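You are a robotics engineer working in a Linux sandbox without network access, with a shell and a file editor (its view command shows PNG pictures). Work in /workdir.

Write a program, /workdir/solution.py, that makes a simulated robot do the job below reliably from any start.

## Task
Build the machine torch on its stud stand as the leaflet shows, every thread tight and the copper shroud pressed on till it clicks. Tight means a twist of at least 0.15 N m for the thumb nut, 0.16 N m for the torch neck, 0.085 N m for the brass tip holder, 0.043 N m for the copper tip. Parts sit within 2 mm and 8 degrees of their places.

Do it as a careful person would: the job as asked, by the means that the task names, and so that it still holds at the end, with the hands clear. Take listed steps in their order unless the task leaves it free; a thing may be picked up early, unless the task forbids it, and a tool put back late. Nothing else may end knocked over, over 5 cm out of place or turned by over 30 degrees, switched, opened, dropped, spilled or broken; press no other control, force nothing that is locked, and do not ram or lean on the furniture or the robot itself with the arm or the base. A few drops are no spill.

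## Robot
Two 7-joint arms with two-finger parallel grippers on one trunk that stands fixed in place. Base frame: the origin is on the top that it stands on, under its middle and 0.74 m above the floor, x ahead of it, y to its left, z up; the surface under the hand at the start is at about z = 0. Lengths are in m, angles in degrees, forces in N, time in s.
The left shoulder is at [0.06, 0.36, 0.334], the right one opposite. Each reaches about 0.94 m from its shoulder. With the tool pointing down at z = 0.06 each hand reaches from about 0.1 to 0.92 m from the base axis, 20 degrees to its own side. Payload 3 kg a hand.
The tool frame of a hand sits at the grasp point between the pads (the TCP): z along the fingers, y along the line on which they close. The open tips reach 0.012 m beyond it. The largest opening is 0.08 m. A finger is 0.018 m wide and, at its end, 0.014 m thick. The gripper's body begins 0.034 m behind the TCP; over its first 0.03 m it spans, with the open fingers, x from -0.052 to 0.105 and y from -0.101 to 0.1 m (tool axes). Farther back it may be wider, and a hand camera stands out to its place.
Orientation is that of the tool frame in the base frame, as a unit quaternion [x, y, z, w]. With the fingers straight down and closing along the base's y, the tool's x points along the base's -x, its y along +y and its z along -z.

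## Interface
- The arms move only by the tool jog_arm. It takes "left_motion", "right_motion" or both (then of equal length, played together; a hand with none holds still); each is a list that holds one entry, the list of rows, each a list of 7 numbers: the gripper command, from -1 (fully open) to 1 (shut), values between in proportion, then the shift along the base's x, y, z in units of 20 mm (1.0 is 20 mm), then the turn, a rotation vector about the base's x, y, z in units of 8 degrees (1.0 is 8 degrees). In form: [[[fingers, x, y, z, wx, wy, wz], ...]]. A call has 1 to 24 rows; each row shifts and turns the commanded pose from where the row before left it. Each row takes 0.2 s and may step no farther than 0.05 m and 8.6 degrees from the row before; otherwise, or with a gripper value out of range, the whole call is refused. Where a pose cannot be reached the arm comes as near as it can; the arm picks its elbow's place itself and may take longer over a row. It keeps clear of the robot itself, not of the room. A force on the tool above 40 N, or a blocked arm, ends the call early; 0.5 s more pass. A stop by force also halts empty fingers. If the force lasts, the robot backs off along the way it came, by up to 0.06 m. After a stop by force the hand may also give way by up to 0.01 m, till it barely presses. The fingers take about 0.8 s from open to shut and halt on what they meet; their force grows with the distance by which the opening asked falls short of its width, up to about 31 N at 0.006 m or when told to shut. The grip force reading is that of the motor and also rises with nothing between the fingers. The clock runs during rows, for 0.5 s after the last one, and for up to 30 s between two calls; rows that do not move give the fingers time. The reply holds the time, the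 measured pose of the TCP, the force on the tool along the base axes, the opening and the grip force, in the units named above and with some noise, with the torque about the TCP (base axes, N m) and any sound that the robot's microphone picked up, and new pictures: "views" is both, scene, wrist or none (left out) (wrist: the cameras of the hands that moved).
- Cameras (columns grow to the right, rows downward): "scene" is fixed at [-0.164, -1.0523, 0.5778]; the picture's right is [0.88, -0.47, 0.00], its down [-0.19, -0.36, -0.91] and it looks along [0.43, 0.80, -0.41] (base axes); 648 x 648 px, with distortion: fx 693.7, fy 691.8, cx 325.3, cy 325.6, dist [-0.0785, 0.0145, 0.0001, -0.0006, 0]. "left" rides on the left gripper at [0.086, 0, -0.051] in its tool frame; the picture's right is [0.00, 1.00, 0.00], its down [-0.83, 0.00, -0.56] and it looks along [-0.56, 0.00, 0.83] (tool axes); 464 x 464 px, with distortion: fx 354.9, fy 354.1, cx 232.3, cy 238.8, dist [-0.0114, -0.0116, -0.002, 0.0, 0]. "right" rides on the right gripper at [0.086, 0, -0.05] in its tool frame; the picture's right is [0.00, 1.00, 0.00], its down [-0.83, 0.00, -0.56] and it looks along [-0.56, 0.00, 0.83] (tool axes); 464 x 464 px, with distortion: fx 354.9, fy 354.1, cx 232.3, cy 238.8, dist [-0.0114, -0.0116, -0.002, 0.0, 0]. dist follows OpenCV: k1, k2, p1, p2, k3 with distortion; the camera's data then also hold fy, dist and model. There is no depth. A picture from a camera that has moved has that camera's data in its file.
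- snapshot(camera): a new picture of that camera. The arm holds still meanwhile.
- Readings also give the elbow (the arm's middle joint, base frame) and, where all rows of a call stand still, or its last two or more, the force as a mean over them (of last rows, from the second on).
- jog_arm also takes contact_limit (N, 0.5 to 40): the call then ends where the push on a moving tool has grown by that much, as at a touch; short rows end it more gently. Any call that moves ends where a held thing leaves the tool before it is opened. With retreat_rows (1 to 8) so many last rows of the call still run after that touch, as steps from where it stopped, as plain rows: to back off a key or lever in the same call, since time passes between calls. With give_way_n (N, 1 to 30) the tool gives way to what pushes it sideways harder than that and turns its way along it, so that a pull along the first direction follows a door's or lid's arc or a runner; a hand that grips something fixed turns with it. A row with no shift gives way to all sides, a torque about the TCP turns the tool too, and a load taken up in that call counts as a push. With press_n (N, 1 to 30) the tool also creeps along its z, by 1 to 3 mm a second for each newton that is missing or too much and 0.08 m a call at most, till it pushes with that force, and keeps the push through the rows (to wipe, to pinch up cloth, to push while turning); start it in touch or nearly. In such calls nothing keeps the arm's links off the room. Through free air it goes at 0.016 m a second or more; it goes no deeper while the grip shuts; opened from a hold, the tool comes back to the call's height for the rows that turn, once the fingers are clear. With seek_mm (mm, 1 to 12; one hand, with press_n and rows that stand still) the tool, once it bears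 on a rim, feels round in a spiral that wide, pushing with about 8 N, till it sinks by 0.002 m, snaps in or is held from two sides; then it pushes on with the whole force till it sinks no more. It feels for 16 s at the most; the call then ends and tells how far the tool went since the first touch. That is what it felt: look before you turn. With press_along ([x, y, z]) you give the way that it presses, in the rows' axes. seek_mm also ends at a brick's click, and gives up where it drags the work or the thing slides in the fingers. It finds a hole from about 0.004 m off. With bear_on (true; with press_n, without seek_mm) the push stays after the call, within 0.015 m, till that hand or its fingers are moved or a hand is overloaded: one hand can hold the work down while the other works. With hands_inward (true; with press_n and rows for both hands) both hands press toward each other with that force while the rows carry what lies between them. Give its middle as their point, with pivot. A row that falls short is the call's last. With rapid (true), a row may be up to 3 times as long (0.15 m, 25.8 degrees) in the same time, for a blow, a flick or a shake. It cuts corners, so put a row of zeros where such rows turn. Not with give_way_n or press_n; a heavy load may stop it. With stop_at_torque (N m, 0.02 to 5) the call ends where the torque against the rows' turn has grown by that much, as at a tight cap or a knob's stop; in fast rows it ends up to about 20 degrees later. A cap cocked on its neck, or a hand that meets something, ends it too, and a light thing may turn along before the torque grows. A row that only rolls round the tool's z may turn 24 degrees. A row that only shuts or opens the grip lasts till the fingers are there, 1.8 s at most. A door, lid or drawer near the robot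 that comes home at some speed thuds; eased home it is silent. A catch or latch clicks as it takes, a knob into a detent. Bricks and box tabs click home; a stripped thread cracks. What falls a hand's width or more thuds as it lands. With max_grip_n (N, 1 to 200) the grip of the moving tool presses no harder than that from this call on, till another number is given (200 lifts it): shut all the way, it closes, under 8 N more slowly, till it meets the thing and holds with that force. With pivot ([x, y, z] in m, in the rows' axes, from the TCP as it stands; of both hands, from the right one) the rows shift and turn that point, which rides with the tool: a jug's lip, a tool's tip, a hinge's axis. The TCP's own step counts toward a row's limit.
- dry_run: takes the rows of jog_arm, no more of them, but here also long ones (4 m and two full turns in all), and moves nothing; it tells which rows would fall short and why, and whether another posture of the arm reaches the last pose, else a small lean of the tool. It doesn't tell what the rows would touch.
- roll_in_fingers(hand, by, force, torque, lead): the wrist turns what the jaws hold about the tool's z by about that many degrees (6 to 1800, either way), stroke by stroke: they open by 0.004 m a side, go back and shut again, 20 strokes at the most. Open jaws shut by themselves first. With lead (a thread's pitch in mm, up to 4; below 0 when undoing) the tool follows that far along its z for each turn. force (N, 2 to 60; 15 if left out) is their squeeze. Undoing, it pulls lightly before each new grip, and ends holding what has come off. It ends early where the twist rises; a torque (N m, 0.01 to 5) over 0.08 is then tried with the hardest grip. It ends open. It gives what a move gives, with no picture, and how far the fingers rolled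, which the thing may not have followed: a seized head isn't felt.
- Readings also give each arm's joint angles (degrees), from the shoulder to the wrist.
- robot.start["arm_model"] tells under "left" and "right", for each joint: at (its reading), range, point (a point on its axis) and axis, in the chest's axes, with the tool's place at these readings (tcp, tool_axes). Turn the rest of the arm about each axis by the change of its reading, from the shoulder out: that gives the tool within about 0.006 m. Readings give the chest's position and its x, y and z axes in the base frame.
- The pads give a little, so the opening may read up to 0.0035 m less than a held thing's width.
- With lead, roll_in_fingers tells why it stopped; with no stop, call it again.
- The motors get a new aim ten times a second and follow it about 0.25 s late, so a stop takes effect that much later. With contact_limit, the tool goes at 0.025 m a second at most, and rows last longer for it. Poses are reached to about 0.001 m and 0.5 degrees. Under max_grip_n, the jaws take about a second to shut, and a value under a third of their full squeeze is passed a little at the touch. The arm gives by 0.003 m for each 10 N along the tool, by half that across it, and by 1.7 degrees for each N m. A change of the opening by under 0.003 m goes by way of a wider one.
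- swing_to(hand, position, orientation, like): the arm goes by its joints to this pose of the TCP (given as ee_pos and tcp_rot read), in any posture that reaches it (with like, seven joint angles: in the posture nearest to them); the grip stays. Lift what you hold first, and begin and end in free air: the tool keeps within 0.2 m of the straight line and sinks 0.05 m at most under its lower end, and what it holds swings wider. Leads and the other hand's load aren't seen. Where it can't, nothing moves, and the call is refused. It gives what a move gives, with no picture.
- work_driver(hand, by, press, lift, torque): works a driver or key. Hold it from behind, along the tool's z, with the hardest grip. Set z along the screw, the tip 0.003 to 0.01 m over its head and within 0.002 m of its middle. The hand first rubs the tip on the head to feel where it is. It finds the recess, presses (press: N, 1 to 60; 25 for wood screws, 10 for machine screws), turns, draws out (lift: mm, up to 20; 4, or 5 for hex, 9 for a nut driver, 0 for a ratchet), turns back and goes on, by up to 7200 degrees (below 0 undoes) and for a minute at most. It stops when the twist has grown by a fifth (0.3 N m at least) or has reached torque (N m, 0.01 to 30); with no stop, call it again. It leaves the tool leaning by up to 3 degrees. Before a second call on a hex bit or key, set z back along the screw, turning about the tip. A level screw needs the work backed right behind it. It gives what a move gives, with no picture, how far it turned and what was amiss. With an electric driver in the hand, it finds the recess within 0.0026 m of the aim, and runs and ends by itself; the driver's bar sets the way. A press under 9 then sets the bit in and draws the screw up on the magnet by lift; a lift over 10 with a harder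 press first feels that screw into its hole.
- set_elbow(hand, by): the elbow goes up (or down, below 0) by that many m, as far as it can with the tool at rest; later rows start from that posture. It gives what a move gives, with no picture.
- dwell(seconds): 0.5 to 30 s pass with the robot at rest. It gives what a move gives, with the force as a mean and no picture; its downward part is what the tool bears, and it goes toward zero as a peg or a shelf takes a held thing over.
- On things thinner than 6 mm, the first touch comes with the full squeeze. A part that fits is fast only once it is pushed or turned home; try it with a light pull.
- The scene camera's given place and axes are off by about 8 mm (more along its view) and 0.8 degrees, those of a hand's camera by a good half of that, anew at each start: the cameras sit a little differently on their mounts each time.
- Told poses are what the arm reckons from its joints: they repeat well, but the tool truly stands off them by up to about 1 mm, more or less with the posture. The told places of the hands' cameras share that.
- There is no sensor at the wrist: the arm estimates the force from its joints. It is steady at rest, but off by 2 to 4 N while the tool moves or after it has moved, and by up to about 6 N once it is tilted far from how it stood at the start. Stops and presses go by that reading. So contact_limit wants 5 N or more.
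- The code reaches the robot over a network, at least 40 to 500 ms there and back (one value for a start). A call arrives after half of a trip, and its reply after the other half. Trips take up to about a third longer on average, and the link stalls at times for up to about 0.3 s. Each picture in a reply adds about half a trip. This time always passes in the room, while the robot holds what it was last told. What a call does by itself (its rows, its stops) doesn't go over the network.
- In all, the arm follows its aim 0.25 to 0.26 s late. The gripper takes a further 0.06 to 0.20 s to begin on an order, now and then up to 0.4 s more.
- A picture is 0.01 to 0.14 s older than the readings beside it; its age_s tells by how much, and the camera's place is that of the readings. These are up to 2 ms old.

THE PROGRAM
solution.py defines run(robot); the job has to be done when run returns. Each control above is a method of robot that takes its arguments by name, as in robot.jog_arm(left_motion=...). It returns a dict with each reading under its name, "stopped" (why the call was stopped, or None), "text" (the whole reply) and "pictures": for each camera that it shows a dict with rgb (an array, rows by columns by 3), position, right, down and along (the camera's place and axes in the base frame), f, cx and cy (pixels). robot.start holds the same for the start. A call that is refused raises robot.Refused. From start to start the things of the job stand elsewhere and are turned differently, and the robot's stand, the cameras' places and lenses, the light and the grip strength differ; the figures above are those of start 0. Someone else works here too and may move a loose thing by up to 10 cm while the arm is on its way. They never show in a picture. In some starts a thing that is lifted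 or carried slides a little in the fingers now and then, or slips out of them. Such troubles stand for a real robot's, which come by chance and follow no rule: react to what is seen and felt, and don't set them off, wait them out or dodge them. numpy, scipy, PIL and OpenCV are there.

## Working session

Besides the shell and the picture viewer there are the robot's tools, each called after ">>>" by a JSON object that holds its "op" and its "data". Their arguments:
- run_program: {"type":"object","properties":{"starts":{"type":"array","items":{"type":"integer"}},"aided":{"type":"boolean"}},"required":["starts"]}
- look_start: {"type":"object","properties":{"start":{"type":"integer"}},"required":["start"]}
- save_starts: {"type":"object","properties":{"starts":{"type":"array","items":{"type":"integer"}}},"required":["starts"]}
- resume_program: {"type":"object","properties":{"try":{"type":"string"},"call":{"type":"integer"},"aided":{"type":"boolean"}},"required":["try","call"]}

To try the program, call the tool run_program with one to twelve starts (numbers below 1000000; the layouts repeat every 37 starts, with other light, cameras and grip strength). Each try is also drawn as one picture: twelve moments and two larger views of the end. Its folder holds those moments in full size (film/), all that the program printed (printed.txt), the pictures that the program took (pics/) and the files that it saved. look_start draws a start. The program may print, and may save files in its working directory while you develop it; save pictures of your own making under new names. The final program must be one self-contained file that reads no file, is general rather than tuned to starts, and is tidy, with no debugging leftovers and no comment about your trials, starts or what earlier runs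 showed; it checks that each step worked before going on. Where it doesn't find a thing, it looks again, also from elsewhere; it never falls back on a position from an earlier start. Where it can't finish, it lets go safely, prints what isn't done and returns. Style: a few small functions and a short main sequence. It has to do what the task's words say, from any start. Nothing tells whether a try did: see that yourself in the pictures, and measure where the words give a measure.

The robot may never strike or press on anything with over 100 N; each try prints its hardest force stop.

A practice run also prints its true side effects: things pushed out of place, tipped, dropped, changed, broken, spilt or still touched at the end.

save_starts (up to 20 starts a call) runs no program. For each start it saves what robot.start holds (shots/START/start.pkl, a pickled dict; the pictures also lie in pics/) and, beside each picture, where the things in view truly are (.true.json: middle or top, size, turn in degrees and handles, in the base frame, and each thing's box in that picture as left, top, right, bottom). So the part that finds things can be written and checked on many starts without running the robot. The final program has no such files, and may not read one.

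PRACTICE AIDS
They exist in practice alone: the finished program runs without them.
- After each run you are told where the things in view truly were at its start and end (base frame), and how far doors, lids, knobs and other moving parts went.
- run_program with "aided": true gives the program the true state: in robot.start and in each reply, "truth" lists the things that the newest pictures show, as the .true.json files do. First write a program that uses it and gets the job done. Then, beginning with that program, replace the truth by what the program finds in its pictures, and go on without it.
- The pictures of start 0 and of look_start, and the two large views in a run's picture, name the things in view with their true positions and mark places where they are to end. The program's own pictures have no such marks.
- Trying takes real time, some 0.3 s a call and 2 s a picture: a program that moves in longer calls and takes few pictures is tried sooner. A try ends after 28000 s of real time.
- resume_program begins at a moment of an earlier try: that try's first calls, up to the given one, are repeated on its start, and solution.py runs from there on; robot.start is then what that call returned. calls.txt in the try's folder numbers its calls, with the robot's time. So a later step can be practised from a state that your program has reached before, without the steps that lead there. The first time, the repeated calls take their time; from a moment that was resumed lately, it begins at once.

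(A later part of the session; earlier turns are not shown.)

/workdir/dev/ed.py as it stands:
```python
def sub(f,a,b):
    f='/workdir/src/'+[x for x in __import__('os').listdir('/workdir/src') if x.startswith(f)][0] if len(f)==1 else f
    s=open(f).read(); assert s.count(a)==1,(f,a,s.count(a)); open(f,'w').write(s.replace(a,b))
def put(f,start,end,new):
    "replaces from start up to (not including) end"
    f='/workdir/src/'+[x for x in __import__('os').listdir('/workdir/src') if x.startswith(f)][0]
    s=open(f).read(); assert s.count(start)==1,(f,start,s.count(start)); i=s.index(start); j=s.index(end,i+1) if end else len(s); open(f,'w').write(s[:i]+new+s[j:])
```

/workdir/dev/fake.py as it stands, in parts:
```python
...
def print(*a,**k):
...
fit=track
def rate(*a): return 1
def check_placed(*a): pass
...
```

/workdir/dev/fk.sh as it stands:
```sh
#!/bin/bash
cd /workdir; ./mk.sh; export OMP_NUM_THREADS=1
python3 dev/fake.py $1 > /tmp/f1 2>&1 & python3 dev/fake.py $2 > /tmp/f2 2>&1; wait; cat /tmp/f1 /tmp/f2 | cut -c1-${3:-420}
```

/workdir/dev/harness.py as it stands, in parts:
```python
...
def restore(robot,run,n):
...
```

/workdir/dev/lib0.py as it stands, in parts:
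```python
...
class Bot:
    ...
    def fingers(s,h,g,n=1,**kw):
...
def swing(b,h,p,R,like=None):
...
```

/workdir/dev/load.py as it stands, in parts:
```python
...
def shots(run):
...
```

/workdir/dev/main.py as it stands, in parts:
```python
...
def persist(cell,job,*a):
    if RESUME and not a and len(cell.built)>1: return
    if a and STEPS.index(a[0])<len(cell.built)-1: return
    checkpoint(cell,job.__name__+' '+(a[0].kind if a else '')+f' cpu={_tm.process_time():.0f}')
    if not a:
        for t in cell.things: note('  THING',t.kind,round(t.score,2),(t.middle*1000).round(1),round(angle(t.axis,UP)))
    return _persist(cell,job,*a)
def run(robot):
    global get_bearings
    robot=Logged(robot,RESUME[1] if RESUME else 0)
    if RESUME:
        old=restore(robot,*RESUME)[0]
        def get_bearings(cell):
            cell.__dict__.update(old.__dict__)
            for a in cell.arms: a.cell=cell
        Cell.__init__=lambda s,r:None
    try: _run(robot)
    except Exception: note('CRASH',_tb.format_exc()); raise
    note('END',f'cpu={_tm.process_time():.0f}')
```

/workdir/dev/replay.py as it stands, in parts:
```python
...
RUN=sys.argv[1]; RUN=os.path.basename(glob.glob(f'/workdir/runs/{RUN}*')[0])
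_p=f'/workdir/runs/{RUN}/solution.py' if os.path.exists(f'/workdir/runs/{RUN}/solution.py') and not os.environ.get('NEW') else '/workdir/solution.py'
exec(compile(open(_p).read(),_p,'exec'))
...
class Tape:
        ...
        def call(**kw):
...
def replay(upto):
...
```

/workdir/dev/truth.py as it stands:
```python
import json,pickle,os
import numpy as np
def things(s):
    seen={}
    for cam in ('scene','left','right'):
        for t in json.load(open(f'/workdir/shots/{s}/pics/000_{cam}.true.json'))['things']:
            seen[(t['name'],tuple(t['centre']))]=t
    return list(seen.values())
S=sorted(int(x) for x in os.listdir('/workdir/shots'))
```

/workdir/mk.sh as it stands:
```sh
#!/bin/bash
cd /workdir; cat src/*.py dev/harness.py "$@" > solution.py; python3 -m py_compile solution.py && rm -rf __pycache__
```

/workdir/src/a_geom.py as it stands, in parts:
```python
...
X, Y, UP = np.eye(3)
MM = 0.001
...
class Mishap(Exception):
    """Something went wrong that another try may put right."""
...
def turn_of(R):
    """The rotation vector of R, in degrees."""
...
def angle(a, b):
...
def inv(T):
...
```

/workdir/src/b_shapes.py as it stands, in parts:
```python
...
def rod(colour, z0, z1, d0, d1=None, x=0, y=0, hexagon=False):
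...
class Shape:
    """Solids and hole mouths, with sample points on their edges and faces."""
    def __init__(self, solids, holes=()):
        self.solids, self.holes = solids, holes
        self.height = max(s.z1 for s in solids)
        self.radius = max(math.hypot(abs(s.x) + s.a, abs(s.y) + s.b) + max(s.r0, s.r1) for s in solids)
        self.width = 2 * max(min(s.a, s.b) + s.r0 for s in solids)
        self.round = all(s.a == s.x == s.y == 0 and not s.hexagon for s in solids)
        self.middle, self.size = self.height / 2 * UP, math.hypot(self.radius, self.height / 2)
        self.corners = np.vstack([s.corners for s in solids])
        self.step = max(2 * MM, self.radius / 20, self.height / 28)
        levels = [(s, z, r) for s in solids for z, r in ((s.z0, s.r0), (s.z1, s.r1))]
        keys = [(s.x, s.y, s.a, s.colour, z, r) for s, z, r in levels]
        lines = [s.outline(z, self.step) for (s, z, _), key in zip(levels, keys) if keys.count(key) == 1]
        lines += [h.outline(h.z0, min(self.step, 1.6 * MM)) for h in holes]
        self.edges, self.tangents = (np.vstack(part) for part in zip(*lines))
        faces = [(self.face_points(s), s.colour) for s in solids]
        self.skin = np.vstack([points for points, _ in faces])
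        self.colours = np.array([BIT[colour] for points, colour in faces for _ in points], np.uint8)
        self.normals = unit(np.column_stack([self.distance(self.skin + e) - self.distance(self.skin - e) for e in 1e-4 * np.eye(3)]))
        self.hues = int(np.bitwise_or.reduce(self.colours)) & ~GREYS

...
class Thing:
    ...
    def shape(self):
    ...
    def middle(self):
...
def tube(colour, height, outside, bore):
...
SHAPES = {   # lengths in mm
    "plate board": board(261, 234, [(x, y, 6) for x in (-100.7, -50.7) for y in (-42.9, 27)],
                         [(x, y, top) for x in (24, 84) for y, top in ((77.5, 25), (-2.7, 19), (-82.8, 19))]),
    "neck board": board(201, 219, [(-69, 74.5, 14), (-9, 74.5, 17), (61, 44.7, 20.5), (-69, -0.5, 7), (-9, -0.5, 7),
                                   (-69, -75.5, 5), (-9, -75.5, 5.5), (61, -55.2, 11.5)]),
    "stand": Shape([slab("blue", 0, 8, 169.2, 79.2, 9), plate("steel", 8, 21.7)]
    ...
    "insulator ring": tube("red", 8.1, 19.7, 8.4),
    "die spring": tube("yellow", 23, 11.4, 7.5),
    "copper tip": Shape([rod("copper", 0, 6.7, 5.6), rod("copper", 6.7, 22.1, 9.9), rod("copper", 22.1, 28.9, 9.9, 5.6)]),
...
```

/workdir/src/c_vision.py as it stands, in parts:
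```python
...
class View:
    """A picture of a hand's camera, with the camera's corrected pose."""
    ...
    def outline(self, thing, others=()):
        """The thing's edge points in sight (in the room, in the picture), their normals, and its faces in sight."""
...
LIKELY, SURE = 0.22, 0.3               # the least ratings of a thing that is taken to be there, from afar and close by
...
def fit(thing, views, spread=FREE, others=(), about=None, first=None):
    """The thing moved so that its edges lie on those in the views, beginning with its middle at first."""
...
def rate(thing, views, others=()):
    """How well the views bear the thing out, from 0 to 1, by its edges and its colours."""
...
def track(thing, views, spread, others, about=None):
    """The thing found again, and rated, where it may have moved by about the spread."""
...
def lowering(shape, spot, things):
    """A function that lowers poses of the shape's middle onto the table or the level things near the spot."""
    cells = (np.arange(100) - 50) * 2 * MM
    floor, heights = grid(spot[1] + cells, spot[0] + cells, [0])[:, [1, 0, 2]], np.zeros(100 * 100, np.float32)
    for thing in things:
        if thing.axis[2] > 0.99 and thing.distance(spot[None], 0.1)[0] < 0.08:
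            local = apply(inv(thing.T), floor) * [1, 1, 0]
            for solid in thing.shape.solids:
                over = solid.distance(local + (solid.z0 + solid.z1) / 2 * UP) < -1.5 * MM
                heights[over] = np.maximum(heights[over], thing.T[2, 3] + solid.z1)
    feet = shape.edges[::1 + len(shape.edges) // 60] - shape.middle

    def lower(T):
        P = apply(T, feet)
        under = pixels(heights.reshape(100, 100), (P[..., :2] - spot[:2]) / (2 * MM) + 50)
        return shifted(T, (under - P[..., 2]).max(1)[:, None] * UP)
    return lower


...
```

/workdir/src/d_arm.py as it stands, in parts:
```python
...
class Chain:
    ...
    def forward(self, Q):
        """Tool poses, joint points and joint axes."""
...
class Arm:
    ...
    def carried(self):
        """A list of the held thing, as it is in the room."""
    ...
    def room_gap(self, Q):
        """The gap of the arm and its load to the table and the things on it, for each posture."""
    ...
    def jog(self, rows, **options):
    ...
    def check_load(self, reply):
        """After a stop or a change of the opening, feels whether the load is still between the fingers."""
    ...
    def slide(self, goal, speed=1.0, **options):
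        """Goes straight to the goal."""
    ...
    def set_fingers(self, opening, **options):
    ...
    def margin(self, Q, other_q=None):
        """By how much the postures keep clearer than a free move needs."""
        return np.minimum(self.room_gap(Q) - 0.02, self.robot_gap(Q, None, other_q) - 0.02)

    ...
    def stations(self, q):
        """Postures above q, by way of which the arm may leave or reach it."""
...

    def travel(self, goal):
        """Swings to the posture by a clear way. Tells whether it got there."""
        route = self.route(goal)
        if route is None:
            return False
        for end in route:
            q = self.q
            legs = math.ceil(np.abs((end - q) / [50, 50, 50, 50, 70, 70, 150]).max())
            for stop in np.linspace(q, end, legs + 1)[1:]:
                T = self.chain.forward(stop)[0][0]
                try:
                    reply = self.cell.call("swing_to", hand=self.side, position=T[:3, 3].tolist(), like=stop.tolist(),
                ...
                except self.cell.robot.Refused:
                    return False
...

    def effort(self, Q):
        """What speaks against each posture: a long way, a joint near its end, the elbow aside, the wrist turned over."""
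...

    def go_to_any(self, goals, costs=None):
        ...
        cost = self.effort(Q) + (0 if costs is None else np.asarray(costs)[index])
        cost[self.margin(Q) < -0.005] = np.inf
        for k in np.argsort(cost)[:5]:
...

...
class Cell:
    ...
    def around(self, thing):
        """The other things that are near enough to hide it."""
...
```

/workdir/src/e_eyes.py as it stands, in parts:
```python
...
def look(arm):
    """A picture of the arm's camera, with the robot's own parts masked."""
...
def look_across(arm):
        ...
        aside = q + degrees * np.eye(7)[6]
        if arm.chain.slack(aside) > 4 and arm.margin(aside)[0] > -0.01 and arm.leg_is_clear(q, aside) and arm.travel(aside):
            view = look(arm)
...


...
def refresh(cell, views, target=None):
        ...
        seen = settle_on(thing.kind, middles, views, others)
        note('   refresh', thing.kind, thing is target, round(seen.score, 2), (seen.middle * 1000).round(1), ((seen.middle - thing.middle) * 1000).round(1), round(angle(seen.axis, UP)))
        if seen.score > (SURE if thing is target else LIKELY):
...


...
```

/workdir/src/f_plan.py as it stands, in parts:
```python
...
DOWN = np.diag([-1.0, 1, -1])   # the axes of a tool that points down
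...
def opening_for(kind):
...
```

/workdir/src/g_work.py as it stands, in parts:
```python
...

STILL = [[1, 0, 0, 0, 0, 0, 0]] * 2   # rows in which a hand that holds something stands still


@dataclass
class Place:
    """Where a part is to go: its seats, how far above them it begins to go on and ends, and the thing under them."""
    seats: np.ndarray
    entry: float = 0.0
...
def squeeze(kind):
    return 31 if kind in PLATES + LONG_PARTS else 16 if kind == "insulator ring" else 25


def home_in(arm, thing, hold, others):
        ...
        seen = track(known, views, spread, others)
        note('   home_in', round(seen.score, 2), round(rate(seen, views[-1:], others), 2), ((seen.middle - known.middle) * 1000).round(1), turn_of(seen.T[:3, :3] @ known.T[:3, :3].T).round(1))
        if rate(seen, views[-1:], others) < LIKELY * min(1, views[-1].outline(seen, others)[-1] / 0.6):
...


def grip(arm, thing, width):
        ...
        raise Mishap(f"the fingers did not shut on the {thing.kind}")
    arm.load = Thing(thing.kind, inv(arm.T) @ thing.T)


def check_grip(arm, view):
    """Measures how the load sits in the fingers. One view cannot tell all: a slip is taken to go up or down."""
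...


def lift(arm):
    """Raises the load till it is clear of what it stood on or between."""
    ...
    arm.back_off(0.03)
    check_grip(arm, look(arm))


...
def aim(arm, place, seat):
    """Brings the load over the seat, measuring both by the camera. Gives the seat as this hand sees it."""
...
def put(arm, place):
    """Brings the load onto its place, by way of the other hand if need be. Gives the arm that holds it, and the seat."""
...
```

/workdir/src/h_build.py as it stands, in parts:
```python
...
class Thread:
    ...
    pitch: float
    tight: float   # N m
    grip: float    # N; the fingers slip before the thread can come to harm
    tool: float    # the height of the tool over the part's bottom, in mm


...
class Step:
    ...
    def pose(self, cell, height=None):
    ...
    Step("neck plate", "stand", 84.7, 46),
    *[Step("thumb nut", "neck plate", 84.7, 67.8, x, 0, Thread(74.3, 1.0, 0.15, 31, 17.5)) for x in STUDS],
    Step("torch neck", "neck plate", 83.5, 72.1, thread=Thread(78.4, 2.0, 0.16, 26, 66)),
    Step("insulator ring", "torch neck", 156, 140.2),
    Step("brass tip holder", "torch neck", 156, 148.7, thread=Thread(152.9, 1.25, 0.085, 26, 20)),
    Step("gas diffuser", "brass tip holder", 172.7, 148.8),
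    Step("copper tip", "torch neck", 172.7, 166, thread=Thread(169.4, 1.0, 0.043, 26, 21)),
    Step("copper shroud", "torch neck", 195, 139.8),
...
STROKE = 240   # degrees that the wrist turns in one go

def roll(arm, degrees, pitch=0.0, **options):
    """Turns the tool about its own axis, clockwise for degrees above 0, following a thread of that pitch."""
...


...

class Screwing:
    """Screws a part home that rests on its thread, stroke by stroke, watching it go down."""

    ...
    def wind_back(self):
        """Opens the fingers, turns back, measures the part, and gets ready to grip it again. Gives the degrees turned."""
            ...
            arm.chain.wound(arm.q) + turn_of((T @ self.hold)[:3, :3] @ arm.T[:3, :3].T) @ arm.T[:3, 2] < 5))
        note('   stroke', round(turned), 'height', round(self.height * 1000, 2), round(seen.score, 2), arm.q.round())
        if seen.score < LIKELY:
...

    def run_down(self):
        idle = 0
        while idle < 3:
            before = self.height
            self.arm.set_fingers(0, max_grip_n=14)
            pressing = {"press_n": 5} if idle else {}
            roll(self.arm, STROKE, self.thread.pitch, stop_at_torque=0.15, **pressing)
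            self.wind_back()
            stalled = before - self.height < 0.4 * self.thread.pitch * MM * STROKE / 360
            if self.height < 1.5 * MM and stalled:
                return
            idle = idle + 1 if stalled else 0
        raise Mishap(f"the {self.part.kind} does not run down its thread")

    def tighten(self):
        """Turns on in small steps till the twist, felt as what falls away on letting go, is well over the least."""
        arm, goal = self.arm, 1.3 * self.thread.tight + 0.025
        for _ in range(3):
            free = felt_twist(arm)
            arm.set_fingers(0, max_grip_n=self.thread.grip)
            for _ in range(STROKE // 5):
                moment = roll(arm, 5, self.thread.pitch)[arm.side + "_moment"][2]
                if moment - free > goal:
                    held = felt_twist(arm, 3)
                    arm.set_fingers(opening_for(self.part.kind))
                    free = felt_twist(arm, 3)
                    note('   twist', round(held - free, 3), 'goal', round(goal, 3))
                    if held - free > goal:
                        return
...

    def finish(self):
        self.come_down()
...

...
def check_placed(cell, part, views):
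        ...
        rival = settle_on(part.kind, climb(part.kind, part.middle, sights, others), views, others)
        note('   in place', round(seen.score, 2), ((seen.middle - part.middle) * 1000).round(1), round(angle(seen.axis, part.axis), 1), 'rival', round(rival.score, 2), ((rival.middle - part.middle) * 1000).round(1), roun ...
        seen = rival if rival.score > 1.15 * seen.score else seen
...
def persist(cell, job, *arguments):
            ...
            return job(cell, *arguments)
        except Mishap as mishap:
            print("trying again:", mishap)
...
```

```bash
cd /workdir; cat > /tmp/e1.py <<'E'
exec(open('/workdir/dev/ed.py').read())
sub('h','''    tight: float   # N m
    grip: float    # N; the fingers slip before the thread can come to harm
''','''    tight: float   # N m
''')
sub('h','Thread(74.3, 1.0, 0.15, 31, 17.5)','Thread(74.3, 1.0, 0.15, 17.5)')
sub('h','Thread(78.4, 2.0, 0.16, 26, 66)','Thread(78.4, 2.0, 0.16, 66)')
sub('h','Thread(152.9, 1.25, 0.085, 26, 20)','Thread(152.9, 1.25, 0.085, 20)')
sub('h','Thread(169.4, 1.0, 0.043, 26, 21)','Thread(169.4, 1.0, 0.043, 21)')
put('h','def roll(','class Screwing','''def roll(arm, degrees, pitch=0.0, step=24, **options):
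    """Turns the tool about its own axis, clockwise for degrees above 0, following a thread of that pitch."""
    n, z = max(1, math.ceil(abs(degrees) / step)), arm.aim[:3, 2]
    row = [1 - arm.opening / 0.04, *(z * pitch * MM * degrees / 360 / n / 0.02).tolist(), *(z * degrees / n / 8).tolist()]
    return arm.jog([row] * n, **options)


''')
put('h','    def run_down(self):','    def finish(self):','''    def run_down(self):
        """Turns the part with a light grip till it is on its seat and sinks no more."""
        heights, stroke = [self.height], self.thread.pitch * MM * STROKE / 360
        while len(heights) < 5 or heights[-5] - heights[-1] > stroke:
            idle = len(heights) > 2 and heights[-3] - heights[-1] < stroke
            if idle and self.height < 1.5 * MM:
                return
            self.arm.set_fingers(0, max_grip_n=14)
            roll(self.arm, STROKE, self.thread.pitch, stop_at_torque=0.15, **({"press_n": 5} if idle else {}))
            self.wind_back()
            heights.append(self.height)
        raise Mishap(f"the {self.part.kind} does not run down its thread")

    def tighten(self):
        """Turns on with a firm grip till the twist is over the least, and then till the fingers slip."""
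        arm = self.arm
        for _ in range(3):
            arm.set_fingers(0, max_grip_n=FIRM)
            reply = roll(arm, 120, self.thread.pitch, step=5, stop_at_torque=self.thread.tight + 0.025)
            note('   twist', reply["stopped"], reply[arm.side + "_moment"])
            if "torque" in str(reply["stopped"]):
                roll(arm, 50, step=5)
                arm.set_fingers(opening_for(self.part.kind))
                return
            self.wind_back()
        raise Mishap(f"the {self.part.kind} does not get tight")

''')
sub('g','''

@dataclass
class Place:''','''FIRM = 31                             # N


@dataclass
class Place:''')
sub('g','''0]] * 2   # rows in which a hand that holds something stands still
FIRM''','''0]] * 2   # rows in which a hand that holds something stands still
FIRM''')
sub('g','return 31 if kind','return FIRM if kind')
sub('g','''    arm.load = Thing(thing.kind, inv(arm.T) @ thing.T)
''','''    arm.load = Thing(thing.kind, inv(arm.T) @ thing.T)
    arm.load.T[1, 3] -= arm.load.middle[1]
''')
put('g','def check_grip(','def lift(','''def check_grip(arm, view, pushed=False):
    """Measures how the load sits in the fingers. It slides up or down; that it has turned needs a push or clear signs."""
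    known, pads = arm.carried[0], arm.T @ pose([0, 0, 6 * MM])
    x, _, z = 0.05 + 3 * np.abs(pads[2, :3])
    yaw, others = 0.001 if known.shape.round else 0.5, arm.cell.around(known)
    slid = track(known, [view], (x, 0.5, z, 0.05, 0.1, yaw), others, pads)
    turned = track(known, [view], (x + 0.5, 0.5, z + 0.5, 0.5, 8, yaw), others, pads)
    seen = turned if turned.score > slid.score * (1.15 if pushed else 1.4) else slid
    note('   check_grip', round(slid.score, 2), round(turned.score, 2), ((slid.middle - known.middle) @ pads[:3, :3] * 1000).round(1), ((turned.middle - known.middle) @ pads[:3, :3] * 1000).round(1), (turn_of(turned.T[:3, :3] @ known.T[:3, :3].T) @ pads[:3, :3]).round(1)[1], 'TURNED' * (seen is turned), off_truth(arm.cell, seen))
    if seen.score < LIKELY * min(1, view.outline(seen, others)[-1] / 0.6):
        raise Mishap(f"the {known.kind} has shifted in the fingers")
    if seen is slid and np.abs((seen.middle - known.middle) @ pads[:3, [0, 2]]).max() < 1.5 * MM:
        seen = fit(known, [view], (0.03, 0.4, 0.03, 0.05, 0.1, yaw), others, pads)
    arm.load.T = inv(arm.T) @ seen.T


''')
sub('g','''            check_grip(arm, look(arm))
            note('   sought''','''            check_grip(arm, look(arm), pushed=True)
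            note('   sought''')
put('d','    def travel(self, goal):','    def effort(','''    def swing(self, end):
        """Goes by its joints straight to the posture, in a few legs. Tells whether nothing stopped it."""
        q = self.q
        legs = math.ceil(np.abs((end - q) / [50, 50, 50, 50, 70, 70, 150]).max())
        for stop in np.linspace(q, end, legs + 1)[1:]:
            T = self.chain.forward(stop)[0][0]
            reply = self.cell.call("swing_to", hand=self.side, position=T[:3, 3].tolist(), like=stop.tolist(),
                                   orientation=Rotation.from_matrix(T[:3, :3]).as_quat().tolist())
            self.aim = self.T if reply["stopped"] else T
            self.check_load(reply)
            if reply["stopped"]:
                return False
        return True

    def travel(self, goal):
        """Swings to the posture by a clear way, from higher up if the robot refuses. Tells whether it got there."""
        for _ in range(2):
            route = self.route(goal)
            try:
                return route is not None and all(self.swing(end) for end in route)
            except self.cell.robot.Refused:
                above = [T for T in self.chain.forward([self.q] + self.stations(self.q))[0] if T[2, 3] < self.T[2, 3] + 0.15]
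                self.slide(above[-1])
        return False

''')
sub('d','''        return np.minimum(self.room_gap(Q) - 0.02,''','''        return np.minimum(self.room_gap(Q) - 0.026,''')
sub('d','cost[self.margin(Q) < -0.005]','cost[self.margin(Q) < -0.008]')
sub('e','arm.margin(aside)[0] > -0.01','arm.margin(aside)[0] > -0.014')
sub('g','''        note('   home_in', round(seen.score, 2), round(rate(seen, views[-1:], others), 2), ((seen.middle - known.middle) * 1000).round(1), turn_of(seen.T[:3, :3] @ known.T[:3, :3].T).round(1))''','''        note('   home_in', round(seen.score, 2), round(rate(seen, views[-1:], others), 2), ((seen.middle - known.middle) * 1000).round(1), turn_of(seen.T[:3, :3] @ known.T[:3, :3].T).round(1), off_truth(arm.cell, seen))''')
sub('e',"round(angle(seen.axis, UP)))","round(angle(seen.axis, UP)), off_truth(cell, seen))")
sub('h',"round(angle(rival.axis, UP)))","round(angle(rival.axis, UP)), off_truth(cell, part))")
sub('h',"round(seen.score, 2), arm.q.round())","round(seen.score, 2), arm.q.round(), off_truth(self.cell, part))")
E
python3 /tmp/e1.py; cat >> dev/harness.py <<'E'
def off_truth(cell,thing):
    T=[t for t in cell.readings.get('truth',[]) if t['name']==thing.kind]
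    if not T: return ''
    t=min(T,key=lambda t:np.linalg.norm(np.array(t['centre'])-thing.middle)); d=(thing.middle-t['centre'])*1000
    return f"<{d[0]:.0f} {d[1]:.0f} {d[2]:.0f} t{angle(thing.axis,UP):.0f}/{t['tilt']}>"
E
sed -i "s/note('  THING',t.kind,round(t.score,2),(t.middle\*1000).round(1),round(angle(t.axis,UP)))/note('  THING',t.kind,round(t.score,2),(t.middle*1000).round(1),round(angle(t.axis,UP)),off_truth(type('C',(),{'readings':robot_start}),t))/; s/    robot=Logged(robot,RESUME\[1\] if RESUME else 0)/    globals()['robot_start']=robot.start; robot=Logged(robot,RESUME[1] if RESUME else 0)/" dev/main.py; head -8 src/g_work.py; ./mk.sh; cat > /tmp/t5.py <<'E'
exec(open('/workdir/dev/replay.py').read())
# new check_grip on old pictures, from the belief at the grip
import types
def note(*a): print(*a)
old=types.ModuleType('o')
S={s[0]:s for s in shots(RUN)}
cell,_=restore(Tape(93,93),RUN,93)
for n,side,kind,ns in ((208,1,'die spring',(208,212,215,218,224)),(282,0,'die spring',(282,287,290,293,299)),(345,0,'die spring',(345,349,352,355,361)),(385,0,'die spring',(385,393)),(509,1,'thumb nut',(509,514,517,520)),(1057,1,'insulator ring',(1057,1063,1066,1069))):
    arm=cell.arms[side]; cell.things=[]; print(kind)
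    for k in ns:
        cell.readings.update(S[k][4])
        if k==n:
            t=min([t for t in cell.readings['truth'] if t['name']==kind],key=lambda t:np.linalg.norm(t['centre']-arm.T[:3,3]))
            arm.load=Thing(kind,inv(arm.T)@pose(np.array(t['centre'])-SHAPES[kind].middle)); arm.load.T[:2,3]=0
        check_grip(arm,View(S[k][3],arm),k in(224,299,361))
E
NEW=1 python3 /tmp/t5.py 027
```

```text
# ------------------------------------------------------------------ handling

STILL = [[1, 0, 0, 0, 0, 0, 0]] * 2   # rows in which a hand that holds something stands still
FIRM = 31                             # N


@dataclass
die spring
   check_grip 0.51 0.56 [0.  0.7 0.1] [-0.4  0.7  0.9] -2.4  <1 -1 -0 t0/1>
   check_grip 0.54 0.63 [ 0.  -0.5  2.2] [-1.3 -0.5  4.6] -7.7  <1 -1 -1 t0/0>
   check_grip 0.47 0.63 [ 0.  -0.2 -1.2] [-1.7 -0.2  1.5] -7.6  <0 1 1 t0/0>
   check_grip 0.52 0.51 [-0.   0.1 -0.7] [-0.1  0.  -0.7] 0.4  <1 1 0 t9/8>
   check_grip 0.4 0.5 [-0.   0.4 -0.6] [-5.7 -0.   1. ] -25.5 TURNED <5 5 -4 t17/16>
die spring
   check_grip 0.45 0.64 [ 0.   0.2 -0.5] [-1.6  0.4  3.3] -14.8 TURNED <0 2 -3 t15/0>
   check_grip 0.63 0.63 [-0.   0.2 -0.4] [-0.   0.2 -0.4] -0.3  <1 3 -2 t15/0>
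   check_grip 0.65 0.66 [0.  0.4 0.4] [0.1 0.4 0.4] 0.2  <3 0 -3 t15/0>
   check_grip 0.6 0.62 [0.  0.5 0.1] [ 0.3  0.5 -0.1] 1.7  <2 1 -3 t7/8>
   check_grip 0.42 0.56 [-0.  -0.1 -0.7] [-3.4 -0.2 -0.9] -19.1 TURNED <5 -1 -4 t26/13>
die spring
   check_grip 0.35 0.56 [-0.   1.  -1.7] [-1.8  1.3  1.8] -16.6 TURNED <1 0 -2 t17/0>
   check_grip 0.59 0.58 [-0.  -0.1 -0.2] [-0.1 -0.1 -0.1] -0.2  <1 2 -1 t20/13>
   check_grip 0.43 0.44 [0.2 0.8 2.7] [ 1.6  0.5 -0.2] 10.1  <2 0 -5 t3/14>
   check_grip 0.45 0.52 [-0.2 -0.4 -2.8] [ 0.1 -0.5 -2.4] 2.7  <1 -0 -3 t3/14>
   check_grip 0.37 0.46 [-0.2 -0.  -2.2] [-1.2  0.1 -1.7] -6.0 TURNED <1 -2 -1 t9/14>
die spring
   check_grip 0.46 0.63 [-0.   1.7 -1. ] [-1.7  1.6  2.8] -17.5  <0 1 1 t0/0>
   check_grip 0.41 0.62 [-0.   1.2 -1.1] [-0.6  1.4  0.7] -15.9 TURNED <0 0 2 t149/138>
thumb nut
   check_grip 0.52 0.51 [ 0.  -0.4  0. ] [ 0.  -0.4 -0.1] 1.1  <1 -0 -0 t0/0>
   check_grip 0.56 0.65 [0.  0.  3.2] [0.2 0.  2.8] 4.3  <1 0 -1 t4/4>
   check_grip 0.52 0.54 [0.  0.2 0.4] [0.1 0.2 0.2] 0.8  <-0 0 -1 t5/5>
   check_grip 0.54 0.53 [0.  0.2 0.6] [0.5 0.2 0.2] 5.1  <0 0 -1 t4/4>
insulator ring
   check_grip 0.53 0.52 [-0.   0.  -0.4] [-0.1 -0.  -0.2] -1.3  <-0 -0 0 t0/0>
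   check_grip 0.56 0.61 [0.  0.3 0.1] [ 0.2  0.3 -0.2] 3.0  <0 0 -1 t0/0>
   check_grip 0.58 0.56 [-0.  -0.3 -0.7] [-0.2 -0.3 -0.6] -2.3  <-0 0 -0 t0/0>
   check_grip 0.55 0.55 [-0.   0.1 -0.7] [-0.1  0.1 -0.6] -1.6  <-0 -0 0 t0/0>
```

```bash
cd /workdir; cat > /tmp/t6.py <<'E'
exec(open('/workdir/dev/replay.py').read())
S={s[0]:s for s in shots(RUN)}
cell,_=restore(Tape(93,93),RUN,93); cell.things=[]
kind='die spring'
for name,sh in (('now',tube('yellow',23,11.4,7.5)),('22',tube('yellow',22,11.4,7.5)),('21',tube('yellow',21,11.4,7.5)),('22 nohole',Shape([rod('yellow',0,22,11.4)])),('21 nohole',Shape([rod('yellow',0,21,11.4)])),('21 nohole 11',Shape([rod('yellow',0,21,11)])),('20 nohole',Shape([rod('yellow',0,20,11.2)]))):
    SHAPES[kind]=sh; o=[]
    for side,k,z in ((1,208,16.6),(1,212,18.3),(1,215,18.3),(1,218,18.3),(0,282,12.6),(0,287,12.8),(0,290,12.8),(0,293,12.8),(0,345,12.8),(0,349,12.8),(0,352,12.8),(0,355,12.6),(0,385,12),(0,393,12)):
        arm=cell.arms[side]; cell.readings.update(S[k][4]); x=0.8 if side else -0.5
        arm.load=Thing(kind,pose([x*MM,0,z*MM+sh.height/2],DOWN)); v=View(S[k][3],arm)
        known, pads = arm.carried[0], arm.T @ pose([0, 0, 6 * MM])
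        slid = track(known, [v], (.05, 0.5, 3, 0.05, 0.1, .001), [], pads); t = track(known, [v], (.55, 0.5, 3.5, 0.5, 8, .001), [], pads)
        o.append([slid.score,t.score/slid.score,((slid.middle-known.middle)@pads[:3,:3]*1000)[2],(turn_of(t.T[:3, :3] @ known.T[:3, :3].T) @ pads[:3, :3])[1]])
    o=np.array(o); print(name,'score',o[:,0].mean().round(2),'ratio',o[:,1].mean().round(2),o[:,1].max().round(2),'z',o[:,2].round(1),'tilt',o[:,3].round())
E
NEW=1 python3 /tmp/t6.py 027; cat dev/tf.sh dev/tfind.py
```

```text
now score 0.44 ratio 1.3 1.5 z [-0.4 -0.2 -1.3 -0.9 -0.1 -0.4  0.   0.4 -1.1 -1.7  0.9 -0.6 -0.5 -1.1] tilt [ -9.  -8.  -8.  -1. -14.  -6.  -7. -14. -20. -13.  14.   9.  -9. -21.]
22 score 0.48 ratio 1.16 1.39 z [ 0.1 -0.2 -1.  -0.6  0.3  0.1  1.5  0.9 -1.2 -1.3  1.1 -0.2 -0.  -0.6] tilt [ -7.   3.  -6.   1. -13.  -5. -13. -13.   1. -11.  14.   2.  -2. -11.]
21 score 0.49 ratio 1.08 1.29 z [ 0.1  0.3 -0.5 -0.2  1.2 -0.1  1.3  1.3 -0.8 -0.4  3.7  0.3  0.2 -0.7] tilt [  2.  -3.   1.   4.  -2.   3.   9.   6. -11.  -2.  13.   5. -11. -12.]
22 nohole score 0.54 ratio 1.15 1.52 z [ 0.3  0.5 -0.6 -0.2  0.6  0.1  0.8  0.6 -1.3 -1.   4.  -0.5 -0.4 -1.1] tilt [ -0.  -6.  -6.  -6. -13.   1. -13.  -4. -13. -13.  14.  13.  -7.  -7.]
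21 nohole score 0.53 ratio 1.12 1.72 z [ 0.3  0.4 -0.6 -0.2  0.4 -0.2  0.1  1.7 -1.1 -0.4  3.6  4.5  1.2 -0. ] tilt [  2.  -4.  -4.   2.   4.   3.   3.   4. -11. -11.  13.   3.   4.  -5.]
21 nohole 11 score 0.61 ratio 1.1 1.25 z [ 0.3  0.6 -0.4 -0.1  0.5 -0.1  0.2  1.7  0.6  0.1  3.9 -1.1  0.6  0.3] tilt [  1.   2.   1.   2.   2.   2.   3.   4. -12. -11.  12.   4.   4.  -5.]
20 nohole score 0.61 ratio 0.99 1.2 z [-0.4 -0.1 -0.2 -0.4  1.7  1.   1.9  1.7 -0.1 -0.2  3.1  0.9  0.8 -0. ] tilt [  3.   3.   3.   4.   0.   6.   2.  10.  -9. -10.  14.   8.  13.  -3.]
#!/bin/bash
cd /workdir; ./mk.sh; export OMP_NUM_THREADS=1 OPENCV_NUM_THREADS=1
rm -f /tmp/p1.png /tmp/p2.png
OUT=/tmp/p1.png python3 dev/${3:-tfind.py} $1 > /tmp/o1 2>&1 & OUT=/tmp/p2.png python3 dev/${3:-tfind.py} $2 > /tmp/o2 2>&1; wait; cat /tmp/o1 /tmp/o2
python3 -c "
import cv2,numpy as np
I=[i for i in (cv2.imread(f'/tmp/p{k}.png') for k in (1,2)) if i is not None]
if I:
    w=max(i.shape[1] for i in I); cv2.imwrite('/tmp/a.png',np.vstack([np.pad(i,((0,0),(0,w-i.shape[1]),(0,0))) for i in I]))
" 2>/dev/null
exec(open('/workdir/dev/off.py').read()); exec(open('/workdir/dev/data.py').read())
T=[]; labs=[]; C=[]
def note(*a): C.append(a[1:])
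for run in [r for r in RUNS if len(sys.argv)<2 or r.split('start')[1] in sys.argv[1].split(',')]:
    cell,V,TR=survey_data(run); known=[cell.things[0]]+[Thing("robot's foot",pose(a.foot)) for a in cell.arms]; t00=time.process_time(); line=[]; C.clear()
    take_stock(V,known)
    pickle.dump(([(t.kind,t.T,t.score) for t in known],TR),open(f'/workdir/known/{run.split("start")[1]}.pkl','wb'))
    for kind in list(SHAPES)[:14]:
        ts=[t for t in known if t.kind==kind]; line.append(kind.split()[-1][:5])
        if lacking(kind,known): line.append(f'!!MISSING{lacking(kind,known)}')
        for t in ts:
            tr=min([x for x in TR if x['name'].endswith(kind)] or [dict(centre=t.middle,tilt=0)],key=lambda x:np.linalg.norm(x['centre']-t.middle))
            d=np.linalg.norm((tr['centre']-t.middle)*[1,1,0.5])*1000; tilt=angle(t.axis,UP); e=abs(tilt-tr['tilt'])
            if kind in TWO_ENDED: e=min(e,abs(180-tilt-tr['tilt']))
            bad=d>5 or e>12 or t.score<0.3
            line.append(f"{t.score*100:.0f}"+(f" !!d={d:.0f} t{tilt:.0f}/{tr['tilt']}" if bad else ''))
            if bad:
                for v in nearest_views(V,t.middle)[:2]: T.append(crop(v,t,128)); labs.append(run[9:]+' '+kind[-8:])
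        ru=[c[1] for c in C if c[0]==kind and all(np.linalg.norm(c[2]-t.middle)>0.012 for t in ts)]
        if ru and max(ru)>0.25: line.append(f'[{max(ru)*100:.0f}]')
    print(run[9:],f'{time.process_time()-t00:.0f}s',' '.join(line),flush=True)
if T: sheet(T,os.environ.get('OUT','/tmp/a.png'),12,labs)
```

```bash
cd /workdir; grep -h "press_n" runs/*/log.txt | grep stop_at_torque | cut -c1-250 | head -3; cat > /tmp/e2.py <<'E'
exec(open('/workdir/dev/ed.py').read())
sub('b','''"die spring": tube("yellow", 23, 11.4, 7.5),''','''"die spring": Shape([rod("yellow", 1.5, 22.5, 11)]),   # only the wire's two ends stand out beyond this''')
sub('b','self.height = max(s.z1 for s in solids)','self.height = max(s.z1 for s in solids) + min(s.z0 for s in solids)')
sub('c','''    feet = shape.edges[::1 + len(shape.edges) // 60] - shape.middle
''','''    feet = (shape.edges[::1 + len(shape.edges) // 60] - shape.middle) * [1, 1, shape.height / np.ptp(shape.edges[:, 2])]
''')
sub('h','except Mishap as mishap:','except (Mishap, cell.robot.Refused) as mishap:')
E
python3 /tmp/e2.py; sed -i "s/^def rate(\*a): return 1/def rate(*a): return 1\ndef off_truth(*a): return ''/" dev/fake.py; dev/fk.sh 3 6
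```

```text
3 ok 38s calls 591 swings 260 spring:3.9/p180/t0 nut:6.0/p-10/t34 GUARD 8 _rd GUARD 8 wind_back ring:2.0/p180/t0 holder:2.2/p-10/t10
6 ok 41s calls 572 swings 242 spring:1.5/p180/t0 nut:4.0/p-10/t10 neck:2.7/p-10/t10 ring:2.2/p180/t0 shroud:3.5/p90/t0
```

```bash
cd /workdir; cat dev/off.py dev/data.py
```

```text
"offline access to solution.py and saved states"
import sys,runpy,pickle,time,os; sys.path.insert(0,'/workdir/dev')
from load import *
__name__='<run_path>'
import types; sys.modules['<run_path>']=types.ModuleType('x')
exec(compile(open('/workdir/solution.py').read(),'/workdir/solution.py','exec'))
exec(open('/workdir/dev/viz.py').read())
note=print
def views_of(run,cell,ns=None):
    out={}
    for n,tag,side,p,rd in shots(run):
        if ns is None or n in ns:
            cell.readings.update(rd); arm=[a for a in cell.arms if a.side==side][0]
            cell.call=lambda *a,**k:{'pictures':{side:p}}
            out[n]=look(arm); out[n].tool=arm.T; out[n].gap=arm.gap
    del cell.call
    return out
"survey data: cell, views, truth"
import glob,json
sys.path.insert(0,'/workdir/dev')
import truth as _truth
def survey_data(run,tags=('SURVEY',)):
    st=sorted(glob.glob(f'/workdir/runs/{run}/state_*.pkl'),key=lambda f:int(f.split('_')[-1][:-4]))[0]
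    cell,ex=restore(None,run,int(st.split('_')[-1][:-4]))
    S=[s for s in shots(run) if s[1].startswith(tags)]
    for arm in cell.arms:
        px=np.concatenate([s[3]['rgb'][:340:4,::4].reshape(-1,3) for s in S if s[2]==arm.side]).astype(float)+1
        m=np.median(px,0)
        for k in range(4):
            d=np.log(px/m); near=(np.ptp(d,axis=1)<0.3/(k+1))&(np.abs(d[:,1])<0.4); m=np.median(px[near],0)
        arm.white=m
    V=views_of(run,cell,[s[0] for s in S])
    seen={}
    for c in calls(run):
        for t in c[2].get('truth',[]): seen[(t['name'],tuple(t['centre']))]=t
    for t in _truth.things(int(run.split('start')[1])%37): seen.setdefault((t['name'],tuple(t['centre'])),t)
    return cell,list(V.values()),list(seen.values())
RUNS=[os.path.basename(r) for r in sorted(glob.glob('/workdir/runs/02[3-5]_*'))]
```

```bash
cd /workdir; python3 - <<'E'
s=open('dev/off.py').read()
s=s.replace("exec(compile(open('/workdir/solution.py').read(),'/workdir/solution.py','exec'))","_s=os.environ.get('SOL','/tmp/sol.py'); exec(compile(open(_s).read(),_s,'exec'))")
open('dev/off.py','w').write(s)
s=open('dev/replay.py').read().replace("else '/workdir/solution.py'","else '/tmp/sol.py'"); open('dev/replay.py','w').write(s)
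E
cat > mk.sh <<'E'
#!/bin/bash
# no argument: /tmp/sol.py for offline use; with dev/main.py: solution.py for tries
cd /workdir; cat src/*.py dev/harness.py > /tmp/sol.py; python3 -m py_compile /tmp/sol.py
[ -n "$1" ] && cat /tmp/sol.py "$@" > solution.py; true
E
./mk.sh dev/main.py; cp /tmp/sol.py /tmp/sol_bg.py; cp -r known known_old
(export SOL=/tmp/sol_bg.py OMP_NUM_THREADS=1 OPENCV_NUM_THREADS=1; sleep 420; nice -n 19 python3 dev/fake.py 18,19,20,21,22,23,24,25,26,27,29,30,31,32,33,34,35,36 > /tmp/bg_fake.txt 2>&1; sed "s#/workdir/known/#/workdir/known_new/#" dev/tfind.py > /tmp/tfind2.py; mkdir -p known_new; OUT=/tmp/p1.png nice -n 19 python3 /tmp/tfind2.py > /tmp/bg_tf.txt 2>&1) > /dev/null 2>&1 &
```

```text
(no output)
```

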